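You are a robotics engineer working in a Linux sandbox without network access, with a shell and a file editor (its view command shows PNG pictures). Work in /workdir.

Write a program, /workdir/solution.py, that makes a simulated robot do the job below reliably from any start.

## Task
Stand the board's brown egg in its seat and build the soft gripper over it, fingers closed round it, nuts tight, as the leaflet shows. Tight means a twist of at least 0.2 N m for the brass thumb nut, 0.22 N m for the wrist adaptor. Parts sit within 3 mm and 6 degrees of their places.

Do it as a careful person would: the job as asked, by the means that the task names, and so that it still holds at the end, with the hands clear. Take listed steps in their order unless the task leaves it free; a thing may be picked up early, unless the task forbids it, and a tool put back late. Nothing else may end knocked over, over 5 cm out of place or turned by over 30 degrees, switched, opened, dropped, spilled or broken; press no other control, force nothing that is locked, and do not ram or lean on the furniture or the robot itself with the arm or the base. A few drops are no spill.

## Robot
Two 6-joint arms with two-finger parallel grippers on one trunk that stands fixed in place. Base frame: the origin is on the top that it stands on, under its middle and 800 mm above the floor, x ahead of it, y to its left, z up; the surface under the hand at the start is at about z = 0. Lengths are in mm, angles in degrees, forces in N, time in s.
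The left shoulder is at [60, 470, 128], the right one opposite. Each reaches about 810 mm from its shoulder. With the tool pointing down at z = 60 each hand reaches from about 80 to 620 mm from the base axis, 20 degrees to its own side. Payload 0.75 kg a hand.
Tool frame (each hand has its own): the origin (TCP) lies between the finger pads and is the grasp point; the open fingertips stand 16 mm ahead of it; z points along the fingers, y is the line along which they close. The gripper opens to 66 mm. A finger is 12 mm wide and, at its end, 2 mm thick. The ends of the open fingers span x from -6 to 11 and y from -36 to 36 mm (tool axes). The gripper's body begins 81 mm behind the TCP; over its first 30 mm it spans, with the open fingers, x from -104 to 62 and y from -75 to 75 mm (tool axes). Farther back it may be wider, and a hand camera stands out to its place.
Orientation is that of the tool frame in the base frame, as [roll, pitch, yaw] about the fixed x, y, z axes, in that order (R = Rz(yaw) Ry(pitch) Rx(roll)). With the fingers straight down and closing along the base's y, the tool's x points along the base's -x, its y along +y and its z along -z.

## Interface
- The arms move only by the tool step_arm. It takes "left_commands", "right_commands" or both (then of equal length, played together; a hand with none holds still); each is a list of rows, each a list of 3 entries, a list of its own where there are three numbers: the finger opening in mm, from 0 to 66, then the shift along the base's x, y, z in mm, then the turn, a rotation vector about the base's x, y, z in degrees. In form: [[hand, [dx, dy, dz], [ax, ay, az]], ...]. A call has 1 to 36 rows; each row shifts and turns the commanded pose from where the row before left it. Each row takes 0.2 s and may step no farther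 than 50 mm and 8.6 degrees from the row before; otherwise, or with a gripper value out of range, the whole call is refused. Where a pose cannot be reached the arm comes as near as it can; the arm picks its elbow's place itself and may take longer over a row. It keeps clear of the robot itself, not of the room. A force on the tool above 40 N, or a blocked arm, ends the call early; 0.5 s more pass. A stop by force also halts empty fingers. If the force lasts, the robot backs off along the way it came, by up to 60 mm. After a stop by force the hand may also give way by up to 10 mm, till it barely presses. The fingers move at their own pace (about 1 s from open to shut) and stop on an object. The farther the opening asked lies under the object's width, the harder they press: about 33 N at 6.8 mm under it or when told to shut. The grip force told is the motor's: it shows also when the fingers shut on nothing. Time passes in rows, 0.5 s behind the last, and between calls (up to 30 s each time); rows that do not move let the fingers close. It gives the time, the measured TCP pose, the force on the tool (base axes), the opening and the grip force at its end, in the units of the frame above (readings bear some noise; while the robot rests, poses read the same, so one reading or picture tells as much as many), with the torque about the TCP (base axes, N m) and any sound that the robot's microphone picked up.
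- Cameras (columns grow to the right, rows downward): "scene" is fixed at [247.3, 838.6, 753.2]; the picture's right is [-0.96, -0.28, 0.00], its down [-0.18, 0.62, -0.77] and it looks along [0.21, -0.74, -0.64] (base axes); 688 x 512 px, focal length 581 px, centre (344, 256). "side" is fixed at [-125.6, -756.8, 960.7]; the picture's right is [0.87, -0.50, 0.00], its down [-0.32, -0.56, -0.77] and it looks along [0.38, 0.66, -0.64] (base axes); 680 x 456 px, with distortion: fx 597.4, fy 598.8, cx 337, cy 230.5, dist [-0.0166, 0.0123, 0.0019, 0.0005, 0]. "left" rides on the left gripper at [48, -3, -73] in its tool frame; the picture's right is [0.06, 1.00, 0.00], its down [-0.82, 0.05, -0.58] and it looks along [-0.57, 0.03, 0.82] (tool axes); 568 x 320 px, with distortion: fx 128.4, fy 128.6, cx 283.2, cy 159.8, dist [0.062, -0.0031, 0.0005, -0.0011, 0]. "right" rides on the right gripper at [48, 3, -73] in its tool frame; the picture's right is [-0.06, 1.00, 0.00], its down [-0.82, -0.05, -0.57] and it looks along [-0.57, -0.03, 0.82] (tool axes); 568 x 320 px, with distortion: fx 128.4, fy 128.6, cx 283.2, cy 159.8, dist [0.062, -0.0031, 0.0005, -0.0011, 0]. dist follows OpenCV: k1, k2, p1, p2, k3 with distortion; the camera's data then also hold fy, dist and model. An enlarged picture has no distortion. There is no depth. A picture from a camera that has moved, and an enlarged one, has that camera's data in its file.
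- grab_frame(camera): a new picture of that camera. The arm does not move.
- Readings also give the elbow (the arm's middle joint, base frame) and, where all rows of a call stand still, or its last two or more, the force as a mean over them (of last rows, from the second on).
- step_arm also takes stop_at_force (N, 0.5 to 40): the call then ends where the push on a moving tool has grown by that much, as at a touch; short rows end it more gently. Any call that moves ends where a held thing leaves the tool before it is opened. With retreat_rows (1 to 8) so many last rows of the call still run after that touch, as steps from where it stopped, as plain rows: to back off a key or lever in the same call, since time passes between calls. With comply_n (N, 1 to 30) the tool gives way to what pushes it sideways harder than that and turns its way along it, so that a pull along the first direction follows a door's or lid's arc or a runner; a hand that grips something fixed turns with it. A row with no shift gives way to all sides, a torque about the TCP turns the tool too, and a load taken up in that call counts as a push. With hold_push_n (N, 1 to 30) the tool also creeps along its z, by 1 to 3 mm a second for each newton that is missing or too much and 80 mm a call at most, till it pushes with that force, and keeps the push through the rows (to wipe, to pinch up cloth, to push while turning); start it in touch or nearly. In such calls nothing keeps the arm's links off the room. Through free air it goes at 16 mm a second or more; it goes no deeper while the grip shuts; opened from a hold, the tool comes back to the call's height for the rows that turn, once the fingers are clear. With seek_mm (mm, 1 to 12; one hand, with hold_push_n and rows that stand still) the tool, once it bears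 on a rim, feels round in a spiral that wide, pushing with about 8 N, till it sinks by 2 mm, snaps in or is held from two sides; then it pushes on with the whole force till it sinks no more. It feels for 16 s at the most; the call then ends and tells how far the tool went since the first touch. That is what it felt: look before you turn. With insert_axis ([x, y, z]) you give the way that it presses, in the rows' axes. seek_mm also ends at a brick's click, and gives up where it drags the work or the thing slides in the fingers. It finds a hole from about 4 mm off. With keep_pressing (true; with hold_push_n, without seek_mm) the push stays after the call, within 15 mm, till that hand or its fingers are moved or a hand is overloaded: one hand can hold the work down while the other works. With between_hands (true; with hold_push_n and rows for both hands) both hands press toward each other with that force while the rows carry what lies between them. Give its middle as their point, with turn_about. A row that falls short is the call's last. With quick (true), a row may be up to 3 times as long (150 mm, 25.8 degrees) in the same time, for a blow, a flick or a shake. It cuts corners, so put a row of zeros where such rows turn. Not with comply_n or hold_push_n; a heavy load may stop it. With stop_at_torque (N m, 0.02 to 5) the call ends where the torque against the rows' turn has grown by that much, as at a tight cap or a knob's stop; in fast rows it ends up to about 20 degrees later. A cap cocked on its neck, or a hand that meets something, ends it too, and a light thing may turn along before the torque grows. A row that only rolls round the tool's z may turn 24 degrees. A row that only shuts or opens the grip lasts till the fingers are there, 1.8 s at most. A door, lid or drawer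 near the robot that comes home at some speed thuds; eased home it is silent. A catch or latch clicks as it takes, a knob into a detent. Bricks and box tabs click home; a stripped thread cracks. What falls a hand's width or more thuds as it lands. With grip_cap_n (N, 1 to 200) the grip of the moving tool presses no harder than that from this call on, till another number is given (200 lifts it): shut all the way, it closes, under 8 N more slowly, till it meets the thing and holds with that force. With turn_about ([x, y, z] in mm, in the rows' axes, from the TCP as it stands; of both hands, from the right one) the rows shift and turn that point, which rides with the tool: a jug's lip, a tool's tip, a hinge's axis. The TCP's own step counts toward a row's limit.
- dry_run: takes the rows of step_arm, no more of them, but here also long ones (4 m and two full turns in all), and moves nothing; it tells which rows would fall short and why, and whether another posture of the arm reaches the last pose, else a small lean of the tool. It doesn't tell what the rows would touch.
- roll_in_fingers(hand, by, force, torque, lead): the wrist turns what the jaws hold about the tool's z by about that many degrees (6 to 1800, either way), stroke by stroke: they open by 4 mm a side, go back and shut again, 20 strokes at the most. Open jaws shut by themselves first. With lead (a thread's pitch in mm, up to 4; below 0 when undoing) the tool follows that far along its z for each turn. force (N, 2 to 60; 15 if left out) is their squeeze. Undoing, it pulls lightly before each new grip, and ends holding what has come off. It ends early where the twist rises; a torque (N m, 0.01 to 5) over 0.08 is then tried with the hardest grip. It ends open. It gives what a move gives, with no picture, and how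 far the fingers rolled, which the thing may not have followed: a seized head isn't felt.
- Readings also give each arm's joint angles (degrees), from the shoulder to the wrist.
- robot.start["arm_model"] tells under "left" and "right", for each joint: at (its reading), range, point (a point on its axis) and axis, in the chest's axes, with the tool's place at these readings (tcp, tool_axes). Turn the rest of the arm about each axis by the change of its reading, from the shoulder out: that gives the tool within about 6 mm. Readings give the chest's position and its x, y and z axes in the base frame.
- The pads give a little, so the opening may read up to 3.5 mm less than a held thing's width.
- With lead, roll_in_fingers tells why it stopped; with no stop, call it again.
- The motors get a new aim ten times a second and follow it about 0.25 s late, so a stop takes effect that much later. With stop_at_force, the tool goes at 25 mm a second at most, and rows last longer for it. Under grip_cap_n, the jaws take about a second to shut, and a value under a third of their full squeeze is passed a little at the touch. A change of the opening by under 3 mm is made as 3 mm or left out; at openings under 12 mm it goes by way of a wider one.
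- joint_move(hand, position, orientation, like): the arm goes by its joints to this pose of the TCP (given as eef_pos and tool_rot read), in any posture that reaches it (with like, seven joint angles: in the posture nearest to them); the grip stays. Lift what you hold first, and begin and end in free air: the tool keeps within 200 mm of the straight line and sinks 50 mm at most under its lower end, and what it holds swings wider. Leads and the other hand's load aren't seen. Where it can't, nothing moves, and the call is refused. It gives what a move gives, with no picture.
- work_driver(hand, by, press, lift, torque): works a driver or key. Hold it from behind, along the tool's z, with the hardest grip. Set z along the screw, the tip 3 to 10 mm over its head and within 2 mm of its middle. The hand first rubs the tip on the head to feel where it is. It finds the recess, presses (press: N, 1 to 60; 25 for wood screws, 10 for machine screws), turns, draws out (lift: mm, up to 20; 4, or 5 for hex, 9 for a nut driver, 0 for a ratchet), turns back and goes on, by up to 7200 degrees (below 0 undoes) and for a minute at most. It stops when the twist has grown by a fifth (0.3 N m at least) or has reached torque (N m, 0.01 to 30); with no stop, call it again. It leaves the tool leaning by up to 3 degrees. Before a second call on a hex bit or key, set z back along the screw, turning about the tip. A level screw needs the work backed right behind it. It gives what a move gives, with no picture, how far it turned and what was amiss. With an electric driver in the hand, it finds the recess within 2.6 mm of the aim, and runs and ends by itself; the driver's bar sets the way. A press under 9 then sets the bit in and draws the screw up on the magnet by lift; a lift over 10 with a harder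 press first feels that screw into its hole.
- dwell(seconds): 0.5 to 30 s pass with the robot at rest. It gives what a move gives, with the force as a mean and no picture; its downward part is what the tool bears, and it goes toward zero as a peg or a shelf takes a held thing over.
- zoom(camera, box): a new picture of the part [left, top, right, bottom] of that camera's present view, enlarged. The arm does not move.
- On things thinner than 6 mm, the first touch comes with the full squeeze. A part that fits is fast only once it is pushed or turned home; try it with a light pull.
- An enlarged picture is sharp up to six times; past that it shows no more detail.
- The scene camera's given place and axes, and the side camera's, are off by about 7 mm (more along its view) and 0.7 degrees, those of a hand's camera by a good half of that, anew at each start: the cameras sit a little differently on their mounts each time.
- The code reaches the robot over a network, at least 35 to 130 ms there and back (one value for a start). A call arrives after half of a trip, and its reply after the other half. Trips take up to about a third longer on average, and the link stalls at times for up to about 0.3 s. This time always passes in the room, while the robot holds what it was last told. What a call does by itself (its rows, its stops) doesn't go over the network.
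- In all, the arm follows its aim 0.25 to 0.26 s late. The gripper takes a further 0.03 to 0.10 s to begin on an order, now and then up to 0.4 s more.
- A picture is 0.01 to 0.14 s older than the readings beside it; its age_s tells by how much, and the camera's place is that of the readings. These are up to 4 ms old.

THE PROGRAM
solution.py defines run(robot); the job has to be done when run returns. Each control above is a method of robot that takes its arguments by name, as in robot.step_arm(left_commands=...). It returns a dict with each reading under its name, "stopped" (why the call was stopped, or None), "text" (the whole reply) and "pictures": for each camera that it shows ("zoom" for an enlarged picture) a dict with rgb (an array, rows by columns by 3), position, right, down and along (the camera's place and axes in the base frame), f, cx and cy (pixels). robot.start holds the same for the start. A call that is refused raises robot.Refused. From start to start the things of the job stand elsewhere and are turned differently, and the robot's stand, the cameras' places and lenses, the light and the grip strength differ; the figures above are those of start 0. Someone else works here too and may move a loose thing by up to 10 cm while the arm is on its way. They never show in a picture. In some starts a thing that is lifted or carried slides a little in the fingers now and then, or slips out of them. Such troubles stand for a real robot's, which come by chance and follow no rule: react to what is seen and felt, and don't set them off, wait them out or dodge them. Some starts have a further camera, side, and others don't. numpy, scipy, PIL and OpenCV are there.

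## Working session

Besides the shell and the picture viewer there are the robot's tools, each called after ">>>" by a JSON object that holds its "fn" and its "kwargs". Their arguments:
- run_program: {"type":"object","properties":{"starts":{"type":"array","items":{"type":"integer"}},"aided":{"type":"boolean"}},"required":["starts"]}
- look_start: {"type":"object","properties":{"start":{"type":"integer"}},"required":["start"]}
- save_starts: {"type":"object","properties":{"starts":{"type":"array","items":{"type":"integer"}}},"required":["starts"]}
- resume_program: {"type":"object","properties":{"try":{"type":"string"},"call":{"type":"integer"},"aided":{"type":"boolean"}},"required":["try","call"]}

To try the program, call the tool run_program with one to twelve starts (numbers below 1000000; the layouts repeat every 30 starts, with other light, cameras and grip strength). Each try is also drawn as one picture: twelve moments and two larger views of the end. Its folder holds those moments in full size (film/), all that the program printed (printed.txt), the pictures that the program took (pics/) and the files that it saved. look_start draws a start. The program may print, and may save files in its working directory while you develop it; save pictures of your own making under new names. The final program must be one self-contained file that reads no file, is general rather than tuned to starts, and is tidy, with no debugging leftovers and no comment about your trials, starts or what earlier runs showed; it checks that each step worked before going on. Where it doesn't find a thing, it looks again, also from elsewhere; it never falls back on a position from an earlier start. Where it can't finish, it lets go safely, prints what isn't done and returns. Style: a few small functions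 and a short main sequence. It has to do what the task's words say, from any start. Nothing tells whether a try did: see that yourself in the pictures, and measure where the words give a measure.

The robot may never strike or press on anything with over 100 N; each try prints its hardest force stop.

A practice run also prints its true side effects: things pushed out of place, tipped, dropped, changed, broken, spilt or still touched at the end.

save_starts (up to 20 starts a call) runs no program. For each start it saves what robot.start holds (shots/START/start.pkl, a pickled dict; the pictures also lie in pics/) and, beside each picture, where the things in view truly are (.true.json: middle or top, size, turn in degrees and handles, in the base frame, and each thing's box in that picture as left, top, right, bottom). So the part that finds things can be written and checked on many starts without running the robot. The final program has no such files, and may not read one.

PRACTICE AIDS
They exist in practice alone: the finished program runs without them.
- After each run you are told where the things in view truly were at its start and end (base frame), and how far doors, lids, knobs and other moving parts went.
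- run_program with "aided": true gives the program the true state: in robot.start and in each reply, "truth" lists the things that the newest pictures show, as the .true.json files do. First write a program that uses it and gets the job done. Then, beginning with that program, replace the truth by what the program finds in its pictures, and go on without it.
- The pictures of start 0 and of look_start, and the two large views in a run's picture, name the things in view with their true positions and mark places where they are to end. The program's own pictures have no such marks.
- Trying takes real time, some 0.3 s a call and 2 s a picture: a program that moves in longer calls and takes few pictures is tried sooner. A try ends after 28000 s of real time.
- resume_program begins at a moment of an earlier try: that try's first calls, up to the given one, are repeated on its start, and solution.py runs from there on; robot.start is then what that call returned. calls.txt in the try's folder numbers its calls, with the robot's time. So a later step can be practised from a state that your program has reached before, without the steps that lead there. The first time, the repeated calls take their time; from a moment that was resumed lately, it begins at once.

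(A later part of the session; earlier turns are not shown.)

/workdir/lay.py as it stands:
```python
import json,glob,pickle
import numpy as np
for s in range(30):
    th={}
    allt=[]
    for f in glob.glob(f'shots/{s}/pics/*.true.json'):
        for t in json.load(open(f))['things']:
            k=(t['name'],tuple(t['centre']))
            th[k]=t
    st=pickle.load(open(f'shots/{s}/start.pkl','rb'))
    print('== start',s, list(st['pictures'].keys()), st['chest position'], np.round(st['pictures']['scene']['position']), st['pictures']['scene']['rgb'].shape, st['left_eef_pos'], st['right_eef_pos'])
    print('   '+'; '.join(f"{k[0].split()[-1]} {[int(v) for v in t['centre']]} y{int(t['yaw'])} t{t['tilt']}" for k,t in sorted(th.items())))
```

View /workdir/pics/leaf.png

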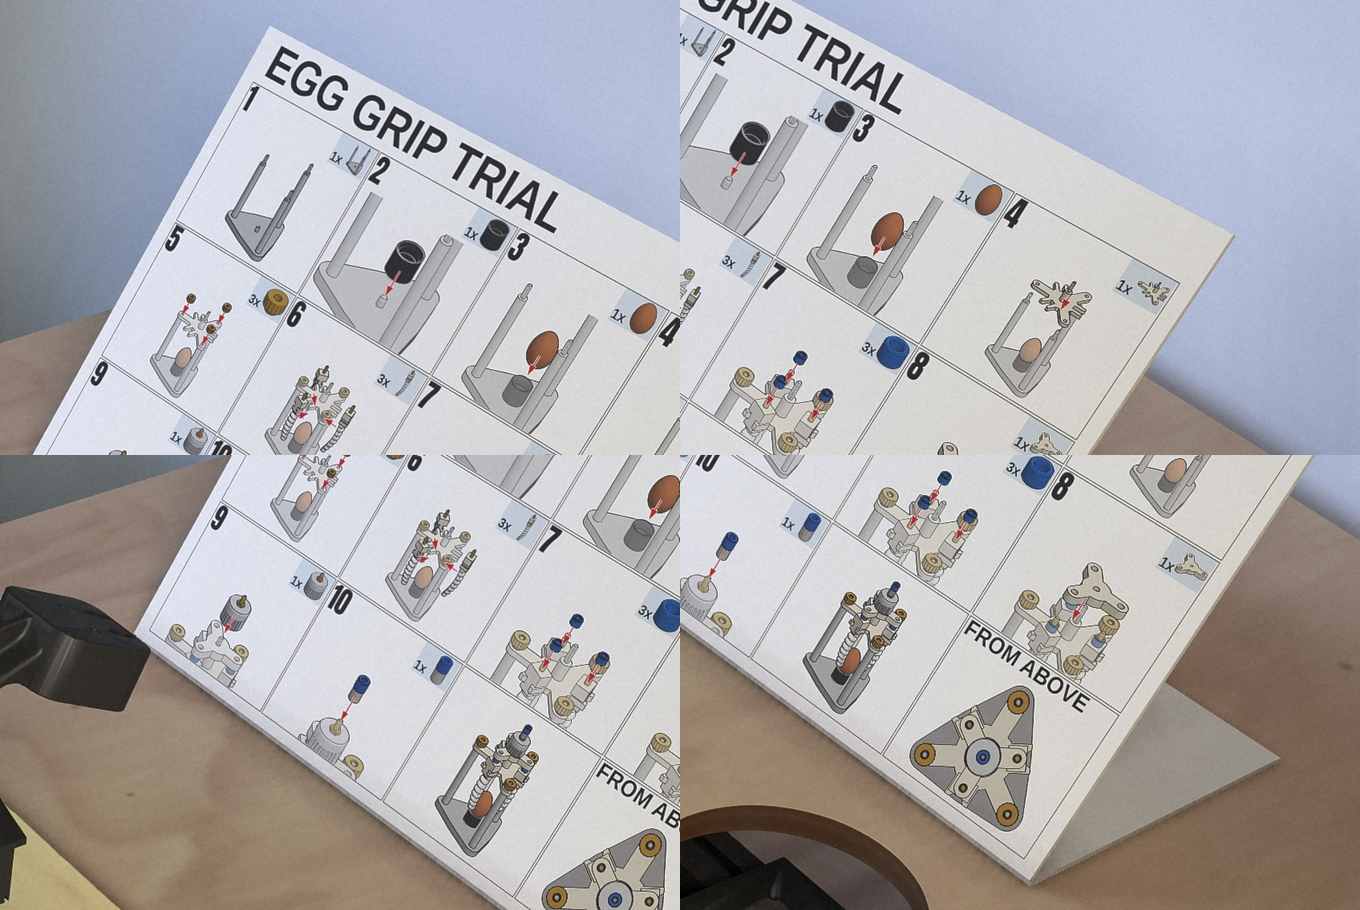

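```bash
cd /workdir; sed -i "s/y{int(t\['yaw'\])} t{t\['tilt'\]}/y{t.get('yaw')} t{t.get('tilt')}/" lay.py; python3 lay.py | sed 's/\.0 / /g' | tail -n +9
```

```text
== start 4 ['scene', 'right', 'left', 'side'] [-0.0, 0.1, 127.8] [ 286. -796.  924.] (512, 688, 3) [300.4, 187.2, 259.0] [265.8, -639.5, 281.5]
   manifold [274, -157, 29] y-176 t0; finger [456, -256, 109] y0 t0; finger [457, -200, 109] y0 t0; finger [457, -144, 109] y0 t0; nut [251, 70, 30] y-39 t0; nut [345, 283, 30] y163 t0; nut [437, 309, 25] y21 t43; seat [251, 183, 37] y78 t0; palm [460, 186, 52] y0 t0; coupling [514, 70, 27] y26 t114; tip [305, -754, 108] yNone tNone; link [305, -753, 85] yNone tNone; ring [377, -260, 28] y83 t0; ring [514, -86, 22] y28 t33; egg [330, 198, 51] y-125 t0; adaptor [260, -237, 45] y-97 t0
== start 5 ['scene', 'right', 'left', 'side'] [0.0, -0.1, 128.1] [ -84. -499. 1260.] (512, 688, 3) [345.8, 70.0, 257.0] [299.5, -188.7, 288.5]
   manifold [244, -172, 29] y122 t25; finger [456, -256, 109] y0 t0; finger [457, -200, 109] y0 t0; finger [457, -144, 109] y0 t0; nut [196, 132, 8] y84 t180; nut [256, 11, 30] y-87 t0; nut [326, 158, 30] y178 t0; seat [489, 115, 37] y-2 t0; palm [475, 293, 52] y57 t0; coupling [317, 208, 31] y-173 t88; ring [278, -26, 28] y-33 t0; ring [353, -178, 28] y26 t0; ring [406, -269, 28] y-38 t0; egg [280, 258, 53] y-90 t0; stand [376, 0, 110] y-90 t0; adaptor [330, -268, 45] y-90 t0
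== start 6 ['scene', 'right', 'left', 'side'] [-0.1, -0.1, 127.9] [835. 671. 824.] (512, 688, 3) [331.0, 122.6, 257.9] [316.5, -155.7, 258.7]
   manifold [227, -86, 21] y-116 t25; finger [457, -206, 109] y0 t0; finger [457, -150, 109] y0 t0; finger [457, -94, 109] y0 t0; nut [355, 263, 30] y-68 t0; nut [359, 182, 30] y-44 t0; nut [391, -85, 30] y-168 t0; seat [253, 105, 37] y-151 t0; palm [468, 254, 52] y93 t0; coupling [424, 360, 26] y60 t112; ring [327, -61, 28] y-150 t0; ring [502, -163, 28] y-45 t0; ring [519, 28, 21] y-90 t90; egg [299, 216, 51] y-108 t0; stand [376, 50, 110] y-90 t0; adaptor [353, -234, 45] y-75 t0
== start 7 ['scene', 'right', 'left', 'side'] [0.1, -0.0, 127.9] [ 594. -741.  686.] (512, 688, 3) [326.6, 135.2, 257.9] [309.3, -170.9, 258.0]
   manifold [238, -75, 26] y-8 t30; finger [457, -156, 109] y0 t0; finger [457, -100, 109] y0 t0; finger [457, -44, 109] y0 t0; nut [328, 225, 30] y-103 t0; nut [333, 377, 30] y155 t0; nut [363, -68, 30] y0 t0; seat [268, 13, 37] y13 t0; palm [467, 350, 52] y-123 t0; coupling [246, 64, 30] y-152 t86; ring [297, -155, 28] y-42 t0; ring [481, 157, 28] y62 t0; ring [492, -4, 28] y-45 t0; egg [280, 358, 53] y-90 t0; stand [376, 100, 110] y-90 t0; adaptor [397, -174, 45] y-119 t0
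== start 8 ['scene', 'right', 'left', 'side'] [-0.1, -0.1, 128.1] [ 448. -580.  856.] (512, 688, 3) [267.1, 111.7, 302.9] [329.8, -124.0, 257.4]
   manifold [230, -115, 29] y-90 t0; finger [407, -206, 109] y0 t0; finger [407, -150, 109] y0 t0; finger [407, -94, 109] y0 t0; nut [200, -24, 30] y14 t0; nut [391, 365, 27] y4 t90; nut [451, -40, 30] y6 t0; seat [439, 91, 37] y-111 t0; palm [398, 250, 52] y-90 t0; coupling [129, 162, 7] y-60 t90; ring [366, -151, 28] y17 t0; ring [423, 20, 28] y-77 t0; ring [464, -138, 19] y145 t0; egg [282, 318, 51] y-35 t0; stand [326, 50, 110] y-90 t0; adaptor [314, -139, 45] y178 t0
== start 9 ['scene', 'right', 'left', 'side'] [0.2, 0.1, 127.9] [ 588. -729.  787.] (512, 688, 3) [348.2, 61.3, 257.0] [283.1, -213.0, 295.1]
   manifold [252, -162, 29] y-37 t0; finger [456, -256, 109] y0 t0; finger [457, -200, 109] y0 t0; finger [457, -144, 109] y0 t0; nut [211, 76, 8] y-6 t180; nut [262, -69, 30] y-102 t0; nut [263, 131, 30] y-98 t0; seat [497, -14, 37] y-13 t0; palm [458, 209, 52] y72 t0; coupling [324, 131, 30] y154 t88; ring [337, -318, 10] y58 t180; ring [367, -256, 28] y-93 t0; ring [414, -319, 10] y-153 t180; egg [247, -4, 51] y-173 t0; stand [376, 0, 110] y-90 t0; adaptor [287, -287, 45] y71 t0
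== start 10 ['scene', 'right', 'left', 'side'] [-0.1, -0.2, 128.1] [ 265. -814.  380.] (512, 688, 3) [296.5, 192.6, 258.9] [338.5, -99.3, 257.0]
   manifold [254, -96, 29] y89 t0; finger [407, -156, 109] y0 t0; finger [407, -100, 109] y0 t0; finger [407, -44, 109] y0 t0; nut [248, 233, 30] y151 t0; nut [259, 388, 30] y88 t0; nut [448, 155, 30] y-89 t0; seat [196, 209, 37] y-90 t0; palm [376, 346, 52] y91 t0; coupling [245, 275, 30] y-151 t88; ring [211, 107, 28] y18 t0; ring [357, -59, 28] y85 t0; ring [384, 219, 28] y-69 t0; egg [75, 328, 20] y62 t99; stand [326, 100, 110] y-90 t0; adaptor [231, -196, 45] y-49 t0
== start 11 ['scene', 'right', 'left', 'side'] [0.0, 0.0, 128.0] [ 458. -847.  918.] (512, 688, 3) [329.7, 127.2, 258.0] [259.2, -648.3, 295.6]
   manifold [280, -115, 29] y-90 t0; finger [457, -206, 109] y0 t0; finger [457, -150, 109] y0 t0; finger [457, -94, 109] y0 t0; nut [208, -25, 8] y-120 t180; nut [347, 310, 30] y-90 t0; nut [487, -3, 30] y-152 t0; seat [216, 176, 18] y101 t90; palm [499, 270, 52] y-149 t0; coupling [259, 112, 30] y-120 t90; tip [305, -704, 108] yNone tNone; ring [439, -263, 12] y-174 t81; ring [473, 39, 28] y77 t0; ring [491, -247, 28] y-73 t0; egg [193, 285, 20] y-42 t99; adaptor [204, -227, 21] y-87 t90
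== start 12 ['scene', 'right', 'left', 'side'] [-0.1, 0.1, 128.1] [377. 848. 656.] (512, 688, 3) [336.9, 105.0, 257.2] [321.2, -145.4, 258.0]
   manifold [264, -119, 29] y-94 t0; finger [457, -206, 109] y0 t0; finger [457, -150, 109] y0 t0; finger [457, -94, 109] y0 t0; nut [267, 119, 30] y-95 t0; nut [307, 362, 21] y162 t0; nut [416, 363, 27] y-2 t90; seat [219, 26, 18] y-105 t83; palm [448, 250, 52] y-90 t0; coupling [248, -29, 30] y112 t88; ring [309, 197, 28] y130 t0; ring [343, -242, 28] y-139 t0; ring [495, -44, 28] y-63 t0; egg [264, 251, 51] y173 t0; stand [376, 50, 110] y-90 t0; adaptor [295, -289, 26] y167 t90
== start 13 ['scene', 'right', 'left', 'side'] [0.0, -0.1, 128.1] [ 51. 960. 712.] (512, 688, 3) [303.3, 288.8, 313.2] [286.5, -21.5, 257.5]
   manifold [397, -7, 29] y94 t0; finger [457, -6, 109] y0 t0; finger [457, 50, 109] y0 t0; finger [457, 106, 109] y0 t0; nut [273, 247, 30] y83 t0; nut [306, 448, 30] y107 t0; nut [339, 384, 30] y124 t0; seat [254, 108, 37] y-78 t0; palm [496, 506, 52] y-103 t0; coupling [366, 561, 21] y75 t90; ring [192, 325, 5] y79 t0; ring [305, 117, 28] y-177 t0; ring [490, -64, 11] y114 t68; egg [204, 427, 20] y-49 t107; stand [376, 250, 110] y-90 t0; adaptor [215, -29, 21] y86 t90
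== start 14 ['scene', 'right', 'left', 'side'] [0.1, 0.0, 127.8] [156. 785. 712.] (512, 688, 3) [274.6, 88.9, 284.7] [321.8, -143.5, 258.1]
   manifold [348, -197, 29] y-116 t0; finger [457, -206, 109] y0 t0; finger [457, -150, 109] y0 t0; finger [457, -94, 109] y0 t0; nut [289, 196, 30] y-84 t0; nut [347, 310, 30] y-90 t0; nut [479, 115, 30] y-163 t0; seat [267, -3, 37] y-7 t0; palm [488, 326, 52] y-35 t0; coupling [332, 347, 31] y74 t84; ring [278, -45, 28] y-110 t0; ring [399, -82, 28] y147 t0; ring [487, -14, 28] y152 t0; egg [257, 68, 51] y52 t0; stand [376, 50, 110] y-90 t0; adaptor [201, -198, 21] y87 t90
== start 15 ['scene', 'right', 'left', 'side'] [-0.1, 0.0, 128.0] [ 676. -617.  823.] (512, 688, 3) [321.6, 147.0, 258.1] [331.5, -120.2, 257.7]
   manifold [240, -190, 27] y80 t27; finger [457, -206, 109] y0 t0; finger [457, -150, 109] y0 t0; finger [457, -94, 109] y0 t0; nut [207, 226, 8] y111 t180; nut [325, 197, 30] y63 t0; nut [515, -24, 25] y-58 t48; seat [351, 318, 37] y-107 t0; palm [506, 285, 52] y-83 t0; coupling [522, 181, 21] y26 t88; ring [225, 110, 5] y-50 t180; ring [414, -213, 28] y114 t0; ring [514, -79, 21] y-16 t22; egg [280, 308, 53] y-90 t0; stand [376, 50, 110] y-90 t0; adaptor [248, 31, 45] y-85 t0
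== start 16 ['scene', 'right', 'left', 'side'] [-0.1, 0.0, 127.8] [270. 890. 662.] (512, 688, 3) [328.0, 131.7, 257.8] [296.8, -191.6, 259.3]
   manifold [212, -110, 29] y-5 t0; finger [407, -206, 109] y0 t0; finger [407, -150, 109] y0 t0; finger [407, -94, 109] y0 t0; nut [196, 343, 30] y-177 t0; nut [430, -24, 30] y-4 t0; nut [445, 94, 30] y-130 t0; seat [258, 254, 37] y134 t0; palm [398, 250, 52] y-90 t0; coupling [379, 348, 31] y-110 t88; ring [154, -240, 7] y41 t90; ring [357, -219, 28] y-179 t0; ring [463, -95, 23] y-53 t41; egg [217, 111, 51] y-9 t0; stand [326, 50, 110] y-90 t0; adaptor [254, -203, 45] y-31 t0
== start 17 ['scene', 'right', 'left', 'side'] [0.1, 0.0, 127.8] [-179.  423.  850.] (512, 688, 3) [338.5, 101.9, 257.5] [326.8, -131.9, 257.8]
   manifold [333, -317, 23] y-23 t19; finger [457, -256, 109] y0 t0; finger [457, -200, 109] y0 t0; finger [457, -144, 109] y0 t0; nut [261, 63, 30] y-54 t0; nut [269, -73, 30] y-40 t0; nut [377, 261, 30] y0 t0; seat [248, 134, 37] y-22 t0; palm [496, 280, 52] y-64 t0; coupling [358, 200, 30] y-66 t88; ring [225, -203, 5] y24 t0; ring [260, -32, 28] y-77 t0; ring [312, -235, 28] y68 t0; egg [556, 67, 33] y107 t107; stand [376, 0, 110] y-90 t0; adaptor [501, -48, 45] y30 t0
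== start 18 ['scene', 'right', 'left', 'side'] [-0.0, 0.1, 128.1] [ 116. -399.  978.] (512, 688, 3) [321.0, 147.4, 284.6] [325.8, -135.4, 257.8]
   manifold [280, -115, 29] y-90 t0; finger [457, -206, 109] y0 t0; finger [457, -150, 109] y0 t0; finger [457, -94, 109] y0 t0; nut [259, 197, 30] y111 t0; nut [312, 246, 30] y-4 t0; nut [443, 359, 25] y-157 t43; seat [221, 14, 18] y94 t90; palm [448, 250, 52] y-90 t0; coupling [341, 324, 31] y127 t88; ring [406, -232, 28] y168 t0; ring [446, -264, 12] y171 t90; ring [482, 14, 28] y-171 t0; egg [280, 308, 53] y-90 t0; stand [376, 50, 110] y-90 t0; adaptor [345, -225, 45] y41 t0
== start 19 ['scene', 'right', 'left', 'side'] [-0.0, 0.3, 128.0] [ 250. 1040.  865.] (512, 688, 3) [285.5, 38.1, 257.1] [300.2, -291.8, 343.8]
   manifold [271, -261, 29] y-154 t0; finger [457, -306, 109] y0 t0; finger [457, -250, 109] y0 t0; finger [457, -194, 109] y0 t0; nut [252, -90, 30] y-40 t0; nut [252, 49, 30] y-58 t0; nut [340, 174, 30] y71 t0; seat [489, 38, 37] y1 t0; palm [469, 190, 52] y34 t0; coupling [343, 216, 31] y-130 t90; ring [255, -37, 28] y-141 t0; ring [257, -161, 28] y-40 t0; ring [502, -93, 28] y-103 t0; egg [280, 208, 53] y-90 t0; stand [376, -50, 110] y-90 t0; adaptor [484, -390, 26] y0 t90
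== start 20 ['scene', 'right', 'left', 'side'] [0.1, -0.0, 128.0] [ 158. -833.  704.] (512, 688, 3) [343.3, 83.2, 256.8] [285.1, -209.7, 304.6]
   manifold [230, -165, 29] y-90 t0; finger [406, -256, 109] y0 t0; finger [407, -200, 109] y0 t0; finger [407, -144, 109] y0 t0; nut [203, 143, 30] y-73 t0; nut [346, 311, 25] y56 t42; nut [445, 5, 30] y-15 t0; seat [169, 80, 18] y-85 t83; palm [444, 184, 52] y162 t0; coupling [257, 150, 30] y-69 t90; ring [227, 20, 28] y-53 t0; ring [263, 213, 28] y-9 t0; ring [296, -187, 28] y56 t0; egg [230, 258, 53] y-90 t0; stand [326, 0, 110] y-90 t0; adaptor [325, -340, 26] y-3 t90
== start 21 ['scene', 'right', 'left', 'side'] [0.1, 0.1, 128.2] [965. 415. 897.] (512, 688, 3) [285.1, 43.4, 256.6] [307.4, -173.1, 258.7]
   manifold [270, -203, 29] y166 t0; finger [456, -306, 109] y0 t0; finger [456, -250, 109] y0 t0; finger [457, -194, 109] y0 t0; nut [329, 194, 30] y-81 t0; nut [484, -6, 30] y51 t0; nut [504, 46, 30] y145 t0; seat [367, 96, 37] y101 t0; palm [507, 181, 52] y-126 t0; coupling [252, 122, 31] y-102 t90; ring [253, 20, 28] y-167 t0; ring [269, -76, 28] y-103 t0; ring [484, -100, 28] y54 t0; egg [280, 208, 53] y-90 t0; stand [376, -50, 110] y-90 t0; adaptor [274, -323, 45] y-52 t0
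== start 22 ['scene', 'right', 'left', 'side'] [-0.0, 0.0, 128.2] [506. 755. 652.] (512, 688, 3) [285.0, 44.7, 257.1] [298.1, -294.1, 303.9]
   manifold [280, -215, 29] y-90 t0; finger [456, -306, 109] y0 t0; finger [456, -250, 109] y0 t0; finger [457, -194, 109] y0 t0; nut [203, 67, 8] y-23 t180; nut [307, 117, 30] y8 t0; nut [492, 33, 30] y173 t0; seat [503, -33, 37] y92 t0; palm [477, 202, 52] y-85 t0; coupling [190, 225, 7] y-130 t88; ring [280, -146, 28] y-171 t0; ring [498, -266, 28] y51 t0; ring [518, -304, 21] y84 t90; egg [251, -9, 51] y-162 t0; stand [376, -50, 110] y-90 t0; adaptor [384, -271, 45] y-11 t0
== start 23 ['scene', 'right', 'left', 'side'] [0.1, 0.2, 128.1] [111. 582. 873.] (512, 688, 3) [300.4, 469.3, 323.6] [287.5, -304.8, 356.1]
   manifold [338, -220, 29] y-54 t0; finger [456, -306, 109] y0 t0; finger [456, -250, 109] y0 t0; finger [457, -194, 109] y0 t0; nut [270, -52, 30] y-98 t0; nut [347, 210, 30] y-90 t0; nut [499, -34, 30] y-96 t0; seat [422, 97, 37] y173 t0; palm [462, 214, 52] y170 t0; coupling [471, 5, 31] y-11 t90; ring [344, 104, 28] y-44 t0; ring [476, 52, 28] y166 t0; ring [493, -370, 10] y120 t180; mushroom [325, 424, 21] y-50 t166; egg [280, 208, 53] y-90 t0; adaptor [517, -100, 42] y106 t21
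== start 24 ['scene', 'right', 'left', 'side'] [-0.1, 0.1, 128.0] [ 373. 1052.  935.] (512, 688, 3) [283.3, 58.9, 286.8] [301.9, -183.0, 259.1]
   manifold [280, -115, 29] y-90 t0; finger [457, -206, 109] y0 t0; finger [457, -150, 109] y0 t0; finger [457, -94, 109] y0 t0; nut [190, 70, 8] y-33 t180; nut [363, 299, 30] y-106 t0; nut [411, -114, 30] y-178 t0; seat [280, 175, 37] y-90 t0; palm [470, 228, 52] y94 t0; coupling [192, 17, 7] y87 t90; ring [365, -240, 28] y-53 t0; ring [412, -174, 28] y-116 t0; ring [496, -191, 28] y-147 t0; egg [280, 308, 53] y-90 t0; stand [376, 50, 110] y-90 t0; adaptor [260, -236, 45] y62 t0
== start 25 ['scene', 'right', 'left', 'side'] [-0.0, 0.1, 128.0] [450. 495. 935.] (512, 688, 3) [281.6, 66.4, 288.7] [295.6, -194.4, 259.2]
   manifold [280, -215, 29] y-90 t0; finger [456, -306, 109] y0 t0; finger [456, -250, 109] y0 t0; finger [457, -194, 109] y0 t0; nut [214, 204, 8] y115 t180; nut [330, 163, 30] y47 t0; nut [372, 259, 23] y-149 t14; seat [219, 116, 18] y88 t84; palm [448, 150, 52] y-90 t0; coupling [270, -50, 30] y-126 t88; ring [234, -324, 7] y91 t90; ring [255, 31, 28] y67 t0; ring [411, -214, 28] y95 t0; egg [565, -35, 33] y44 t107; stand [376, -50, 110] y-90 t0; adaptor [290, -394, 26] y-5 t90
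== start 26 ['scene', 'right', 'left', 'side'] [-0.0, 0.0, 127.9] [   8. -692. 1209.] (512, 688, 3) [339.8, 94.7, 256.3] [302.7, -182.4, 259.1]
   manifold [378, -212, 29] y167 t0; finger [457, -306, 109] y0 t0; finger [457, -250, 109] y0 t0; finger [457, -194, 109] y0 t0; nut [248, 15, 30] y114 t0; nut [342, 81, 30] y25 t0; nut [347, 210, 30] y-90 t0; seat [333, 137, 37] y-103 t0; palm [448, 150, 52] y-90 t0; coupling [250, 108, 30] y-159 t90; ring [232, -138, 7] y75 t90; ring [498, -104, 28] y-129 t0; ring [513, -307, 21] y90 t90; egg [280, 208, 53] y-90 t0; stand [376, -50, 110] y-90 t0; adaptor [250, -338, 45] y-4 t0
== start 27 ['scene', 'right', 'left', 'side'] [0.0, 0.0, 128.0] [830. 682. 808.] (512, 688, 3) [319.7, 151.6, 258.0] [299.6, -188.1, 259.4]
   manifold [230, -115, 29] y-90 t0; finger [407, -206, 109] y0 t0; finger [407, -150, 109] y0 t0; finger [407, -94, 109] y0 t0; nut [156, 78, 8] y-170 t180; nut [267, 335, 30] y136 t0; nut [323, -69, 30] y-167 t0; seat [202, 247, 37] y148 t0; palm [412, 287, 52] y-14 t0; coupling [292, 221, 30] y116 t88; ring [320, -123, 28] y-90 t0; ring [463, 80, 19] y-22 t0; ring [467, -200, 21] y-90 t90; egg [514, 130, 33] y46 t107; stand [326, 50, 110] y-90 t0; adaptor [163, -6, 21] y92 t90
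== start 28 ['scene', 'right', 'left', 'side'] [-0.1, -0.0, 128.1] [ 786. -309.  928.] (512, 688, 3) [277.5, 82.1, 290.8] [309.7, -169.8, 259.0]
   manifold [178, 5, 22] y-72 t25; finger [407, -206, 109] y0 t0; finger [407, -150, 109] y0 t0; finger [407, -94, 109] y0 t0; nut [261, 226, 30] y94 t0; nut [429, 143, 30] y-80 t0; nut [463, 80, 26] y81 t53; seat [259, -141, 37] y137 t0; palm [413, 337, 52] y41 t0; coupling [235, 259, 30] y-92 t90; ring [202, 99, 28] y13 t0; ring [344, -239, 28] y-152 t0; ring [449, -63, 28] y173 t0; egg [230, 308, 53] y-90 t0; stand [326, 50, 110] y-90 t0; adaptor [209, -247, 45] y-113 t0
== start 29 ['scene', 'right', 'left', 'side'] [0.2, 0.0, 128.0] [488. 794. 782.] (512, 688, 3) [325.7, 139.4, 278.7] [316.9, -154.3, 258.5]
   manifold [178, -119, 22] y-81 t24; finger [407, -206, 109] y0 t0; finger [407, -150, 109] y0 t0; finger [407, -94, 109] y0 t0; nut [179, 286, 13] y89 t90; nut [348, 181, 30] y10 t0; nut [433, 53, 30] y-86 t0; seat [235, 219, 37] y-7 t0; palm [433, 332, 52] y-127 t0; coupling [218, 108, 30] y119 t88; ring [199, -41, 28] y72 t0; ring [274, -181, 28] y-171 t0; ring [339, -229, 28] y-10 t0; egg [418, 167, 51] y-4 t0; stand [326, 50, 110] y-90 t0; adaptor [470, -239, 42] y-91 t17
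```

```bash
cd /workdir; cat > sheet.py <<'EOF'
import pickle,sys
from PIL import Image, ImageDraw
cam=sys.argv[1]; a=int(sys.argv[2]); b=int(sys.argv[3])
ims=[]
for s in range(a,b):
    st=pickle.load(open(f'shots/{s}/start.pkl','rb'))
    im=Image.fromarray(st['pictures'][cam]['rgb']).resize((550,410))
    ImageDraw.Draw(im).text((5,5),str(s),fill=(255,0,0))
    ims.append(im)
W=Image.new('RGB',(1650,410*((len(ims)+2)//3)))
for i,im in enumerate(ims): W.paste(im,((i%3)*550,(i//3)*410))
W.save('pics/sheet.png')
EOF
python3 sheet.py scene 1 10
```

```text
(no output)
```

View /workdir/pics/sheet.png

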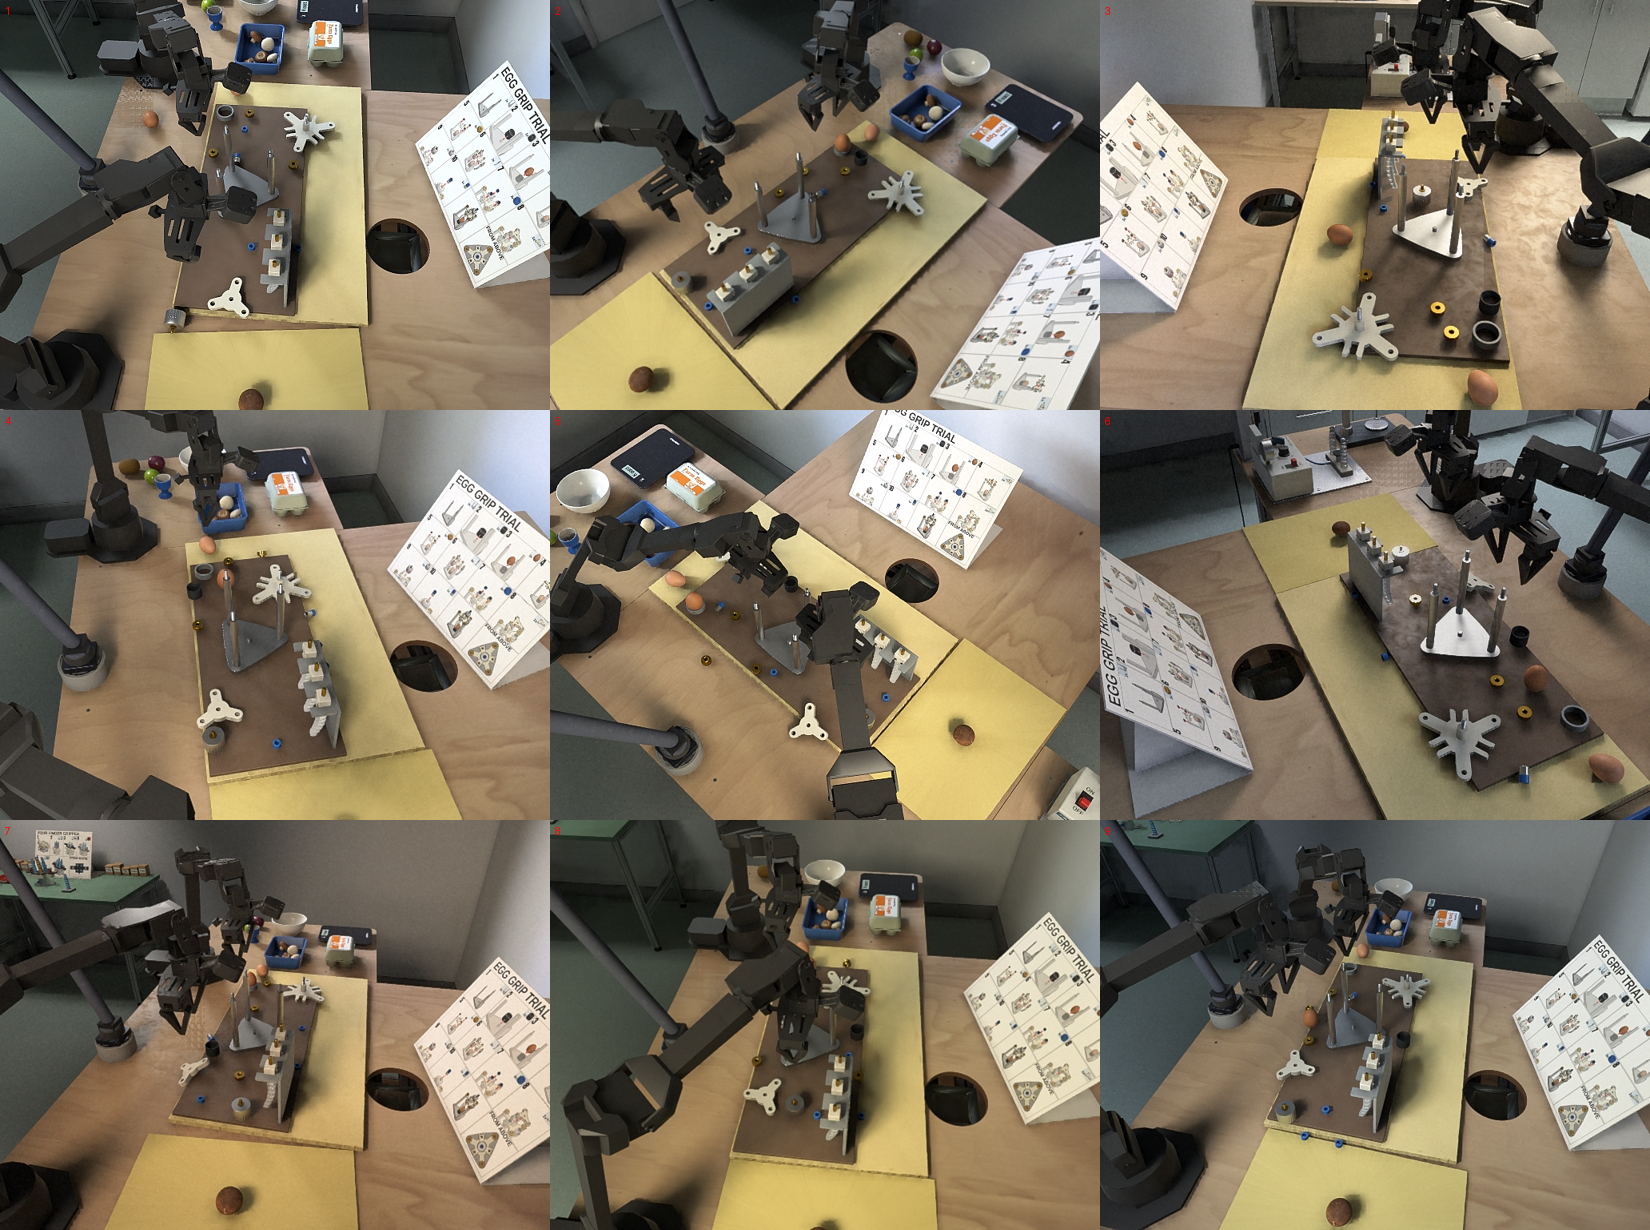

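```bash
cd /workdir; python3 sheet.py scene 10 19; cp pics/sheet.png pics/sheet1.png; python3 sheet.py scene 19 30
```

```text
(no output)
```

View /workdir/pics/sheet1.png

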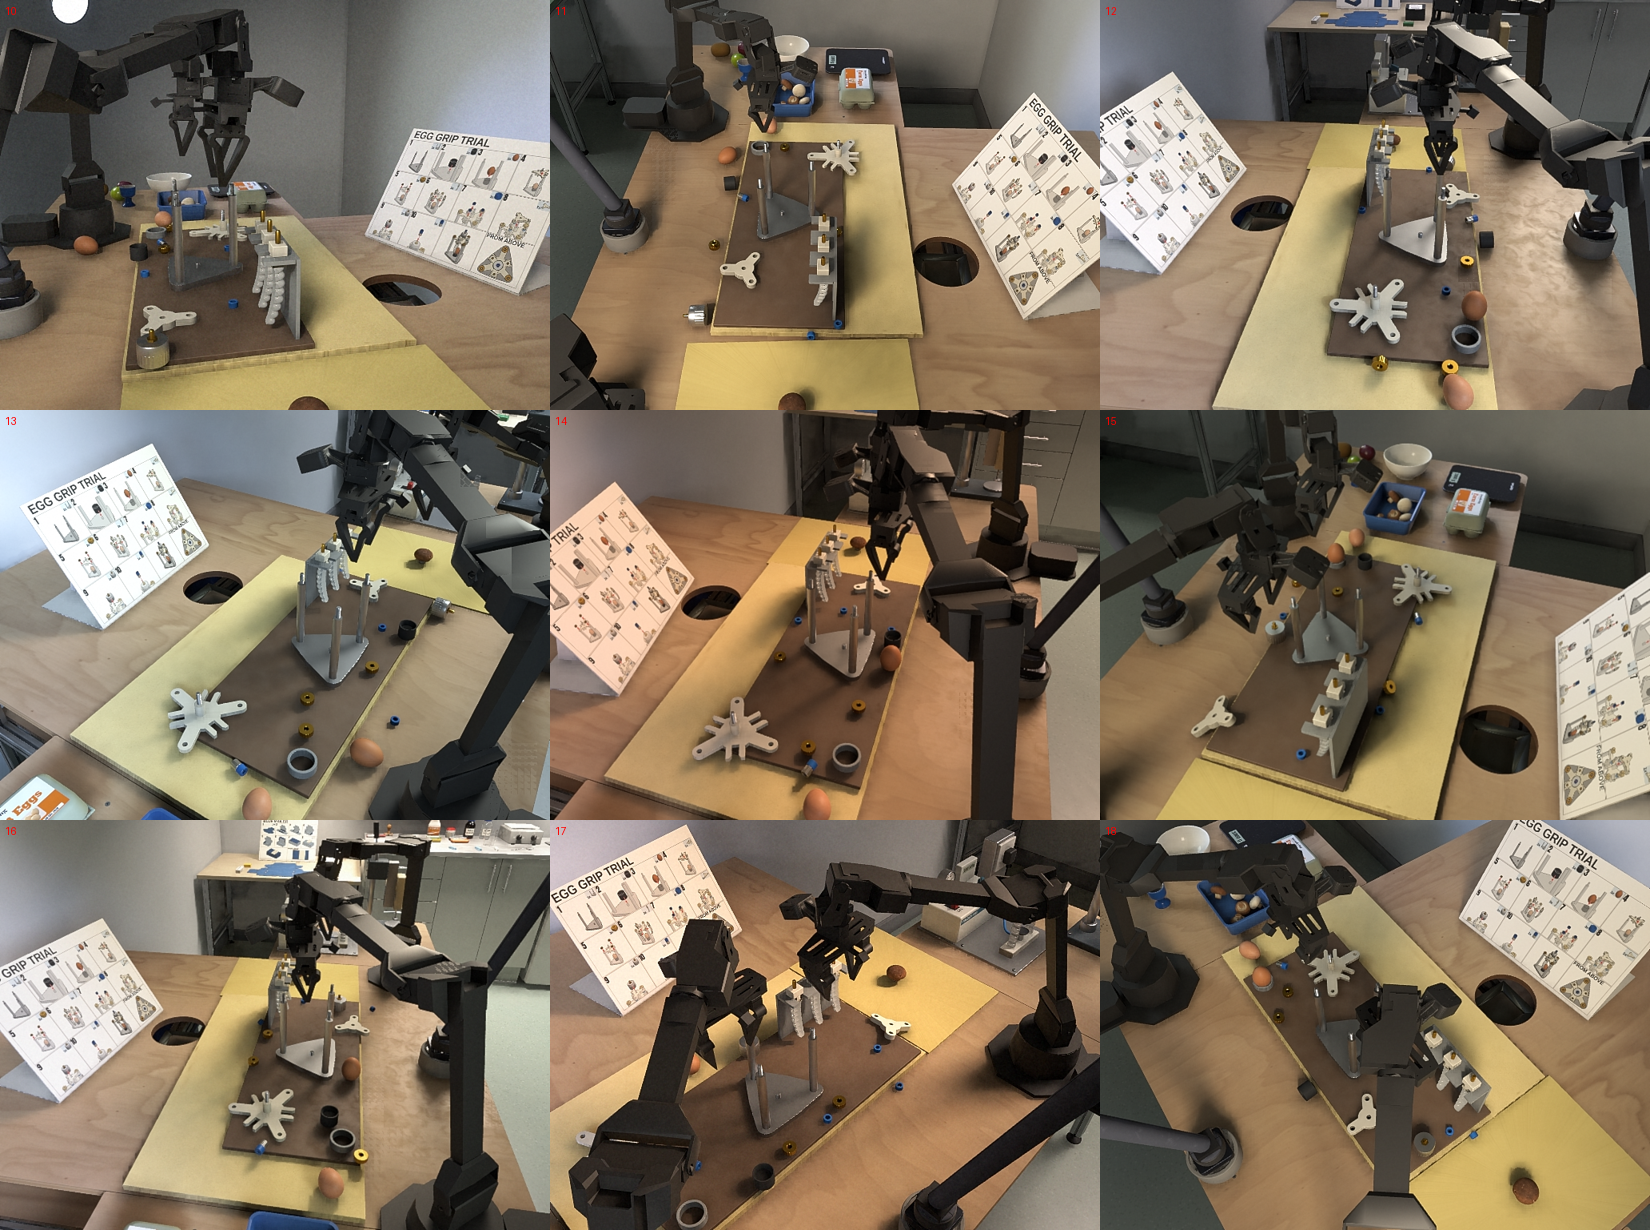

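View /workdir/pics/sheet.png

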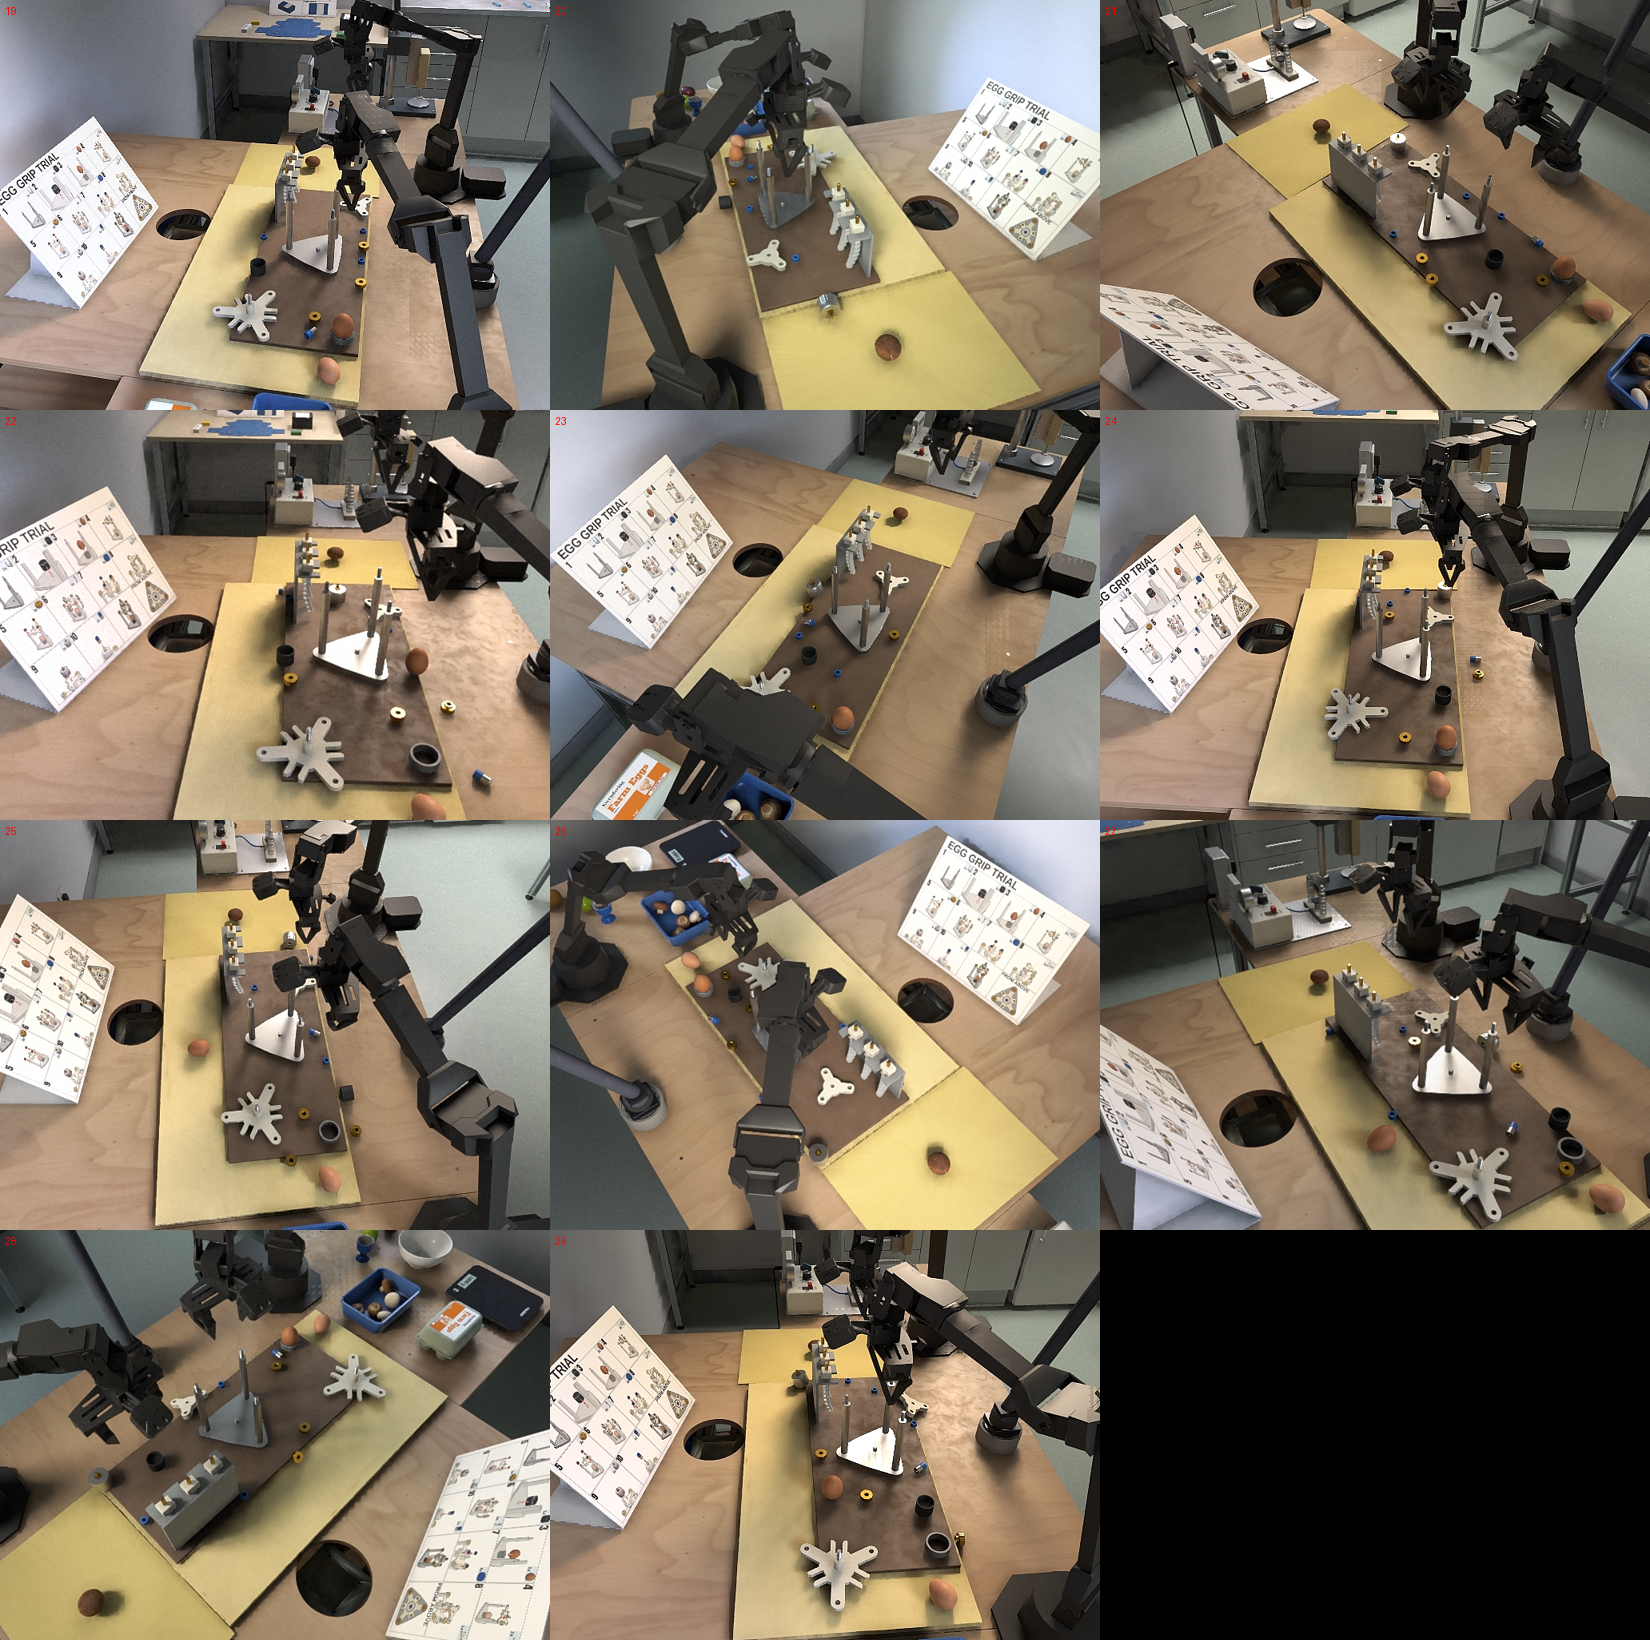

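```bash
cd /workdir; cat > solution.py <<'EOF'
import numpy as np, pickle, time, os, sys
def run(robot):
    print(os.getcwd(), os.cpu_count(), sys.version, os.path.exists('/workdir/lay.py'), os.getpid())
    def show(tag,r,t0):
        print(tag, 'wall %.2f'%(time.time()-t0), 't',r['time'], r['left_eef_pos'], r['left_tool_rot'], r['left_wrist_force'], r['left_joint angles'], r['stopped'], list(r.get('pictures',{}).keys()))
    def go(tag,rows,**k):
        t0=time.time(); r=robot.step_arm(left_commands=rows,**k); show(tag,r,t0); return r
    Z=[0,0,0]
    r=go('still',[[66,Z,Z]]); print(r['text'])
    go('still',[[66,Z,Z]]*5)
    go('up50',[[66,[0,0,25],Z]]*2)
    go('still',[[66,Z,Z]]*2)
    go('y100',[[66,[0,25,0],Z]]*4)
    go('still',[[66,Z,Z]]*2)
    for i in range(8): go('x+1',[[66,[1,0,0],Z]])
    for i in range(12): go('x-1',[[66,[-1,0,0],Z]])
    for i in range(8): go('z-1',[[66,[0,0,-1],Z]])
    for i in range(12): go('z+1',[[66,[0,0,1],Z]])
    for i in range(6): go('rz+1',[[66,Z,[0,0,1]]])
    for i in range(6): go('rx+1',[[66,Z,[1,0,0]]])
    go('long',[[66,[0,0,1],Z]]*36)
    for c in ('left','scene'):
        t0=time.time(); r=robot.grab_frame(camera=c); print(c,time.time()-t0,r['time'],list(r.keys()))
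        t0=time.time(); r=robot.zoom(camera=c,box=[200,100,342,180]); print(c,time.time()-t0,r['time'],{k:v for k,v in r['pictures']['zoom'].items() if k!='rgb'},r['pictures']['zoom']['rgb'].shape)
    print(r['text'])
    t0=time.time(); r=robot.dry_run(left_commands=[[66,[300,0,0],Z],[66,[300,0,0],Z]]); print(time.time()-t0,r)
EOF
```

```text
(no output)
```

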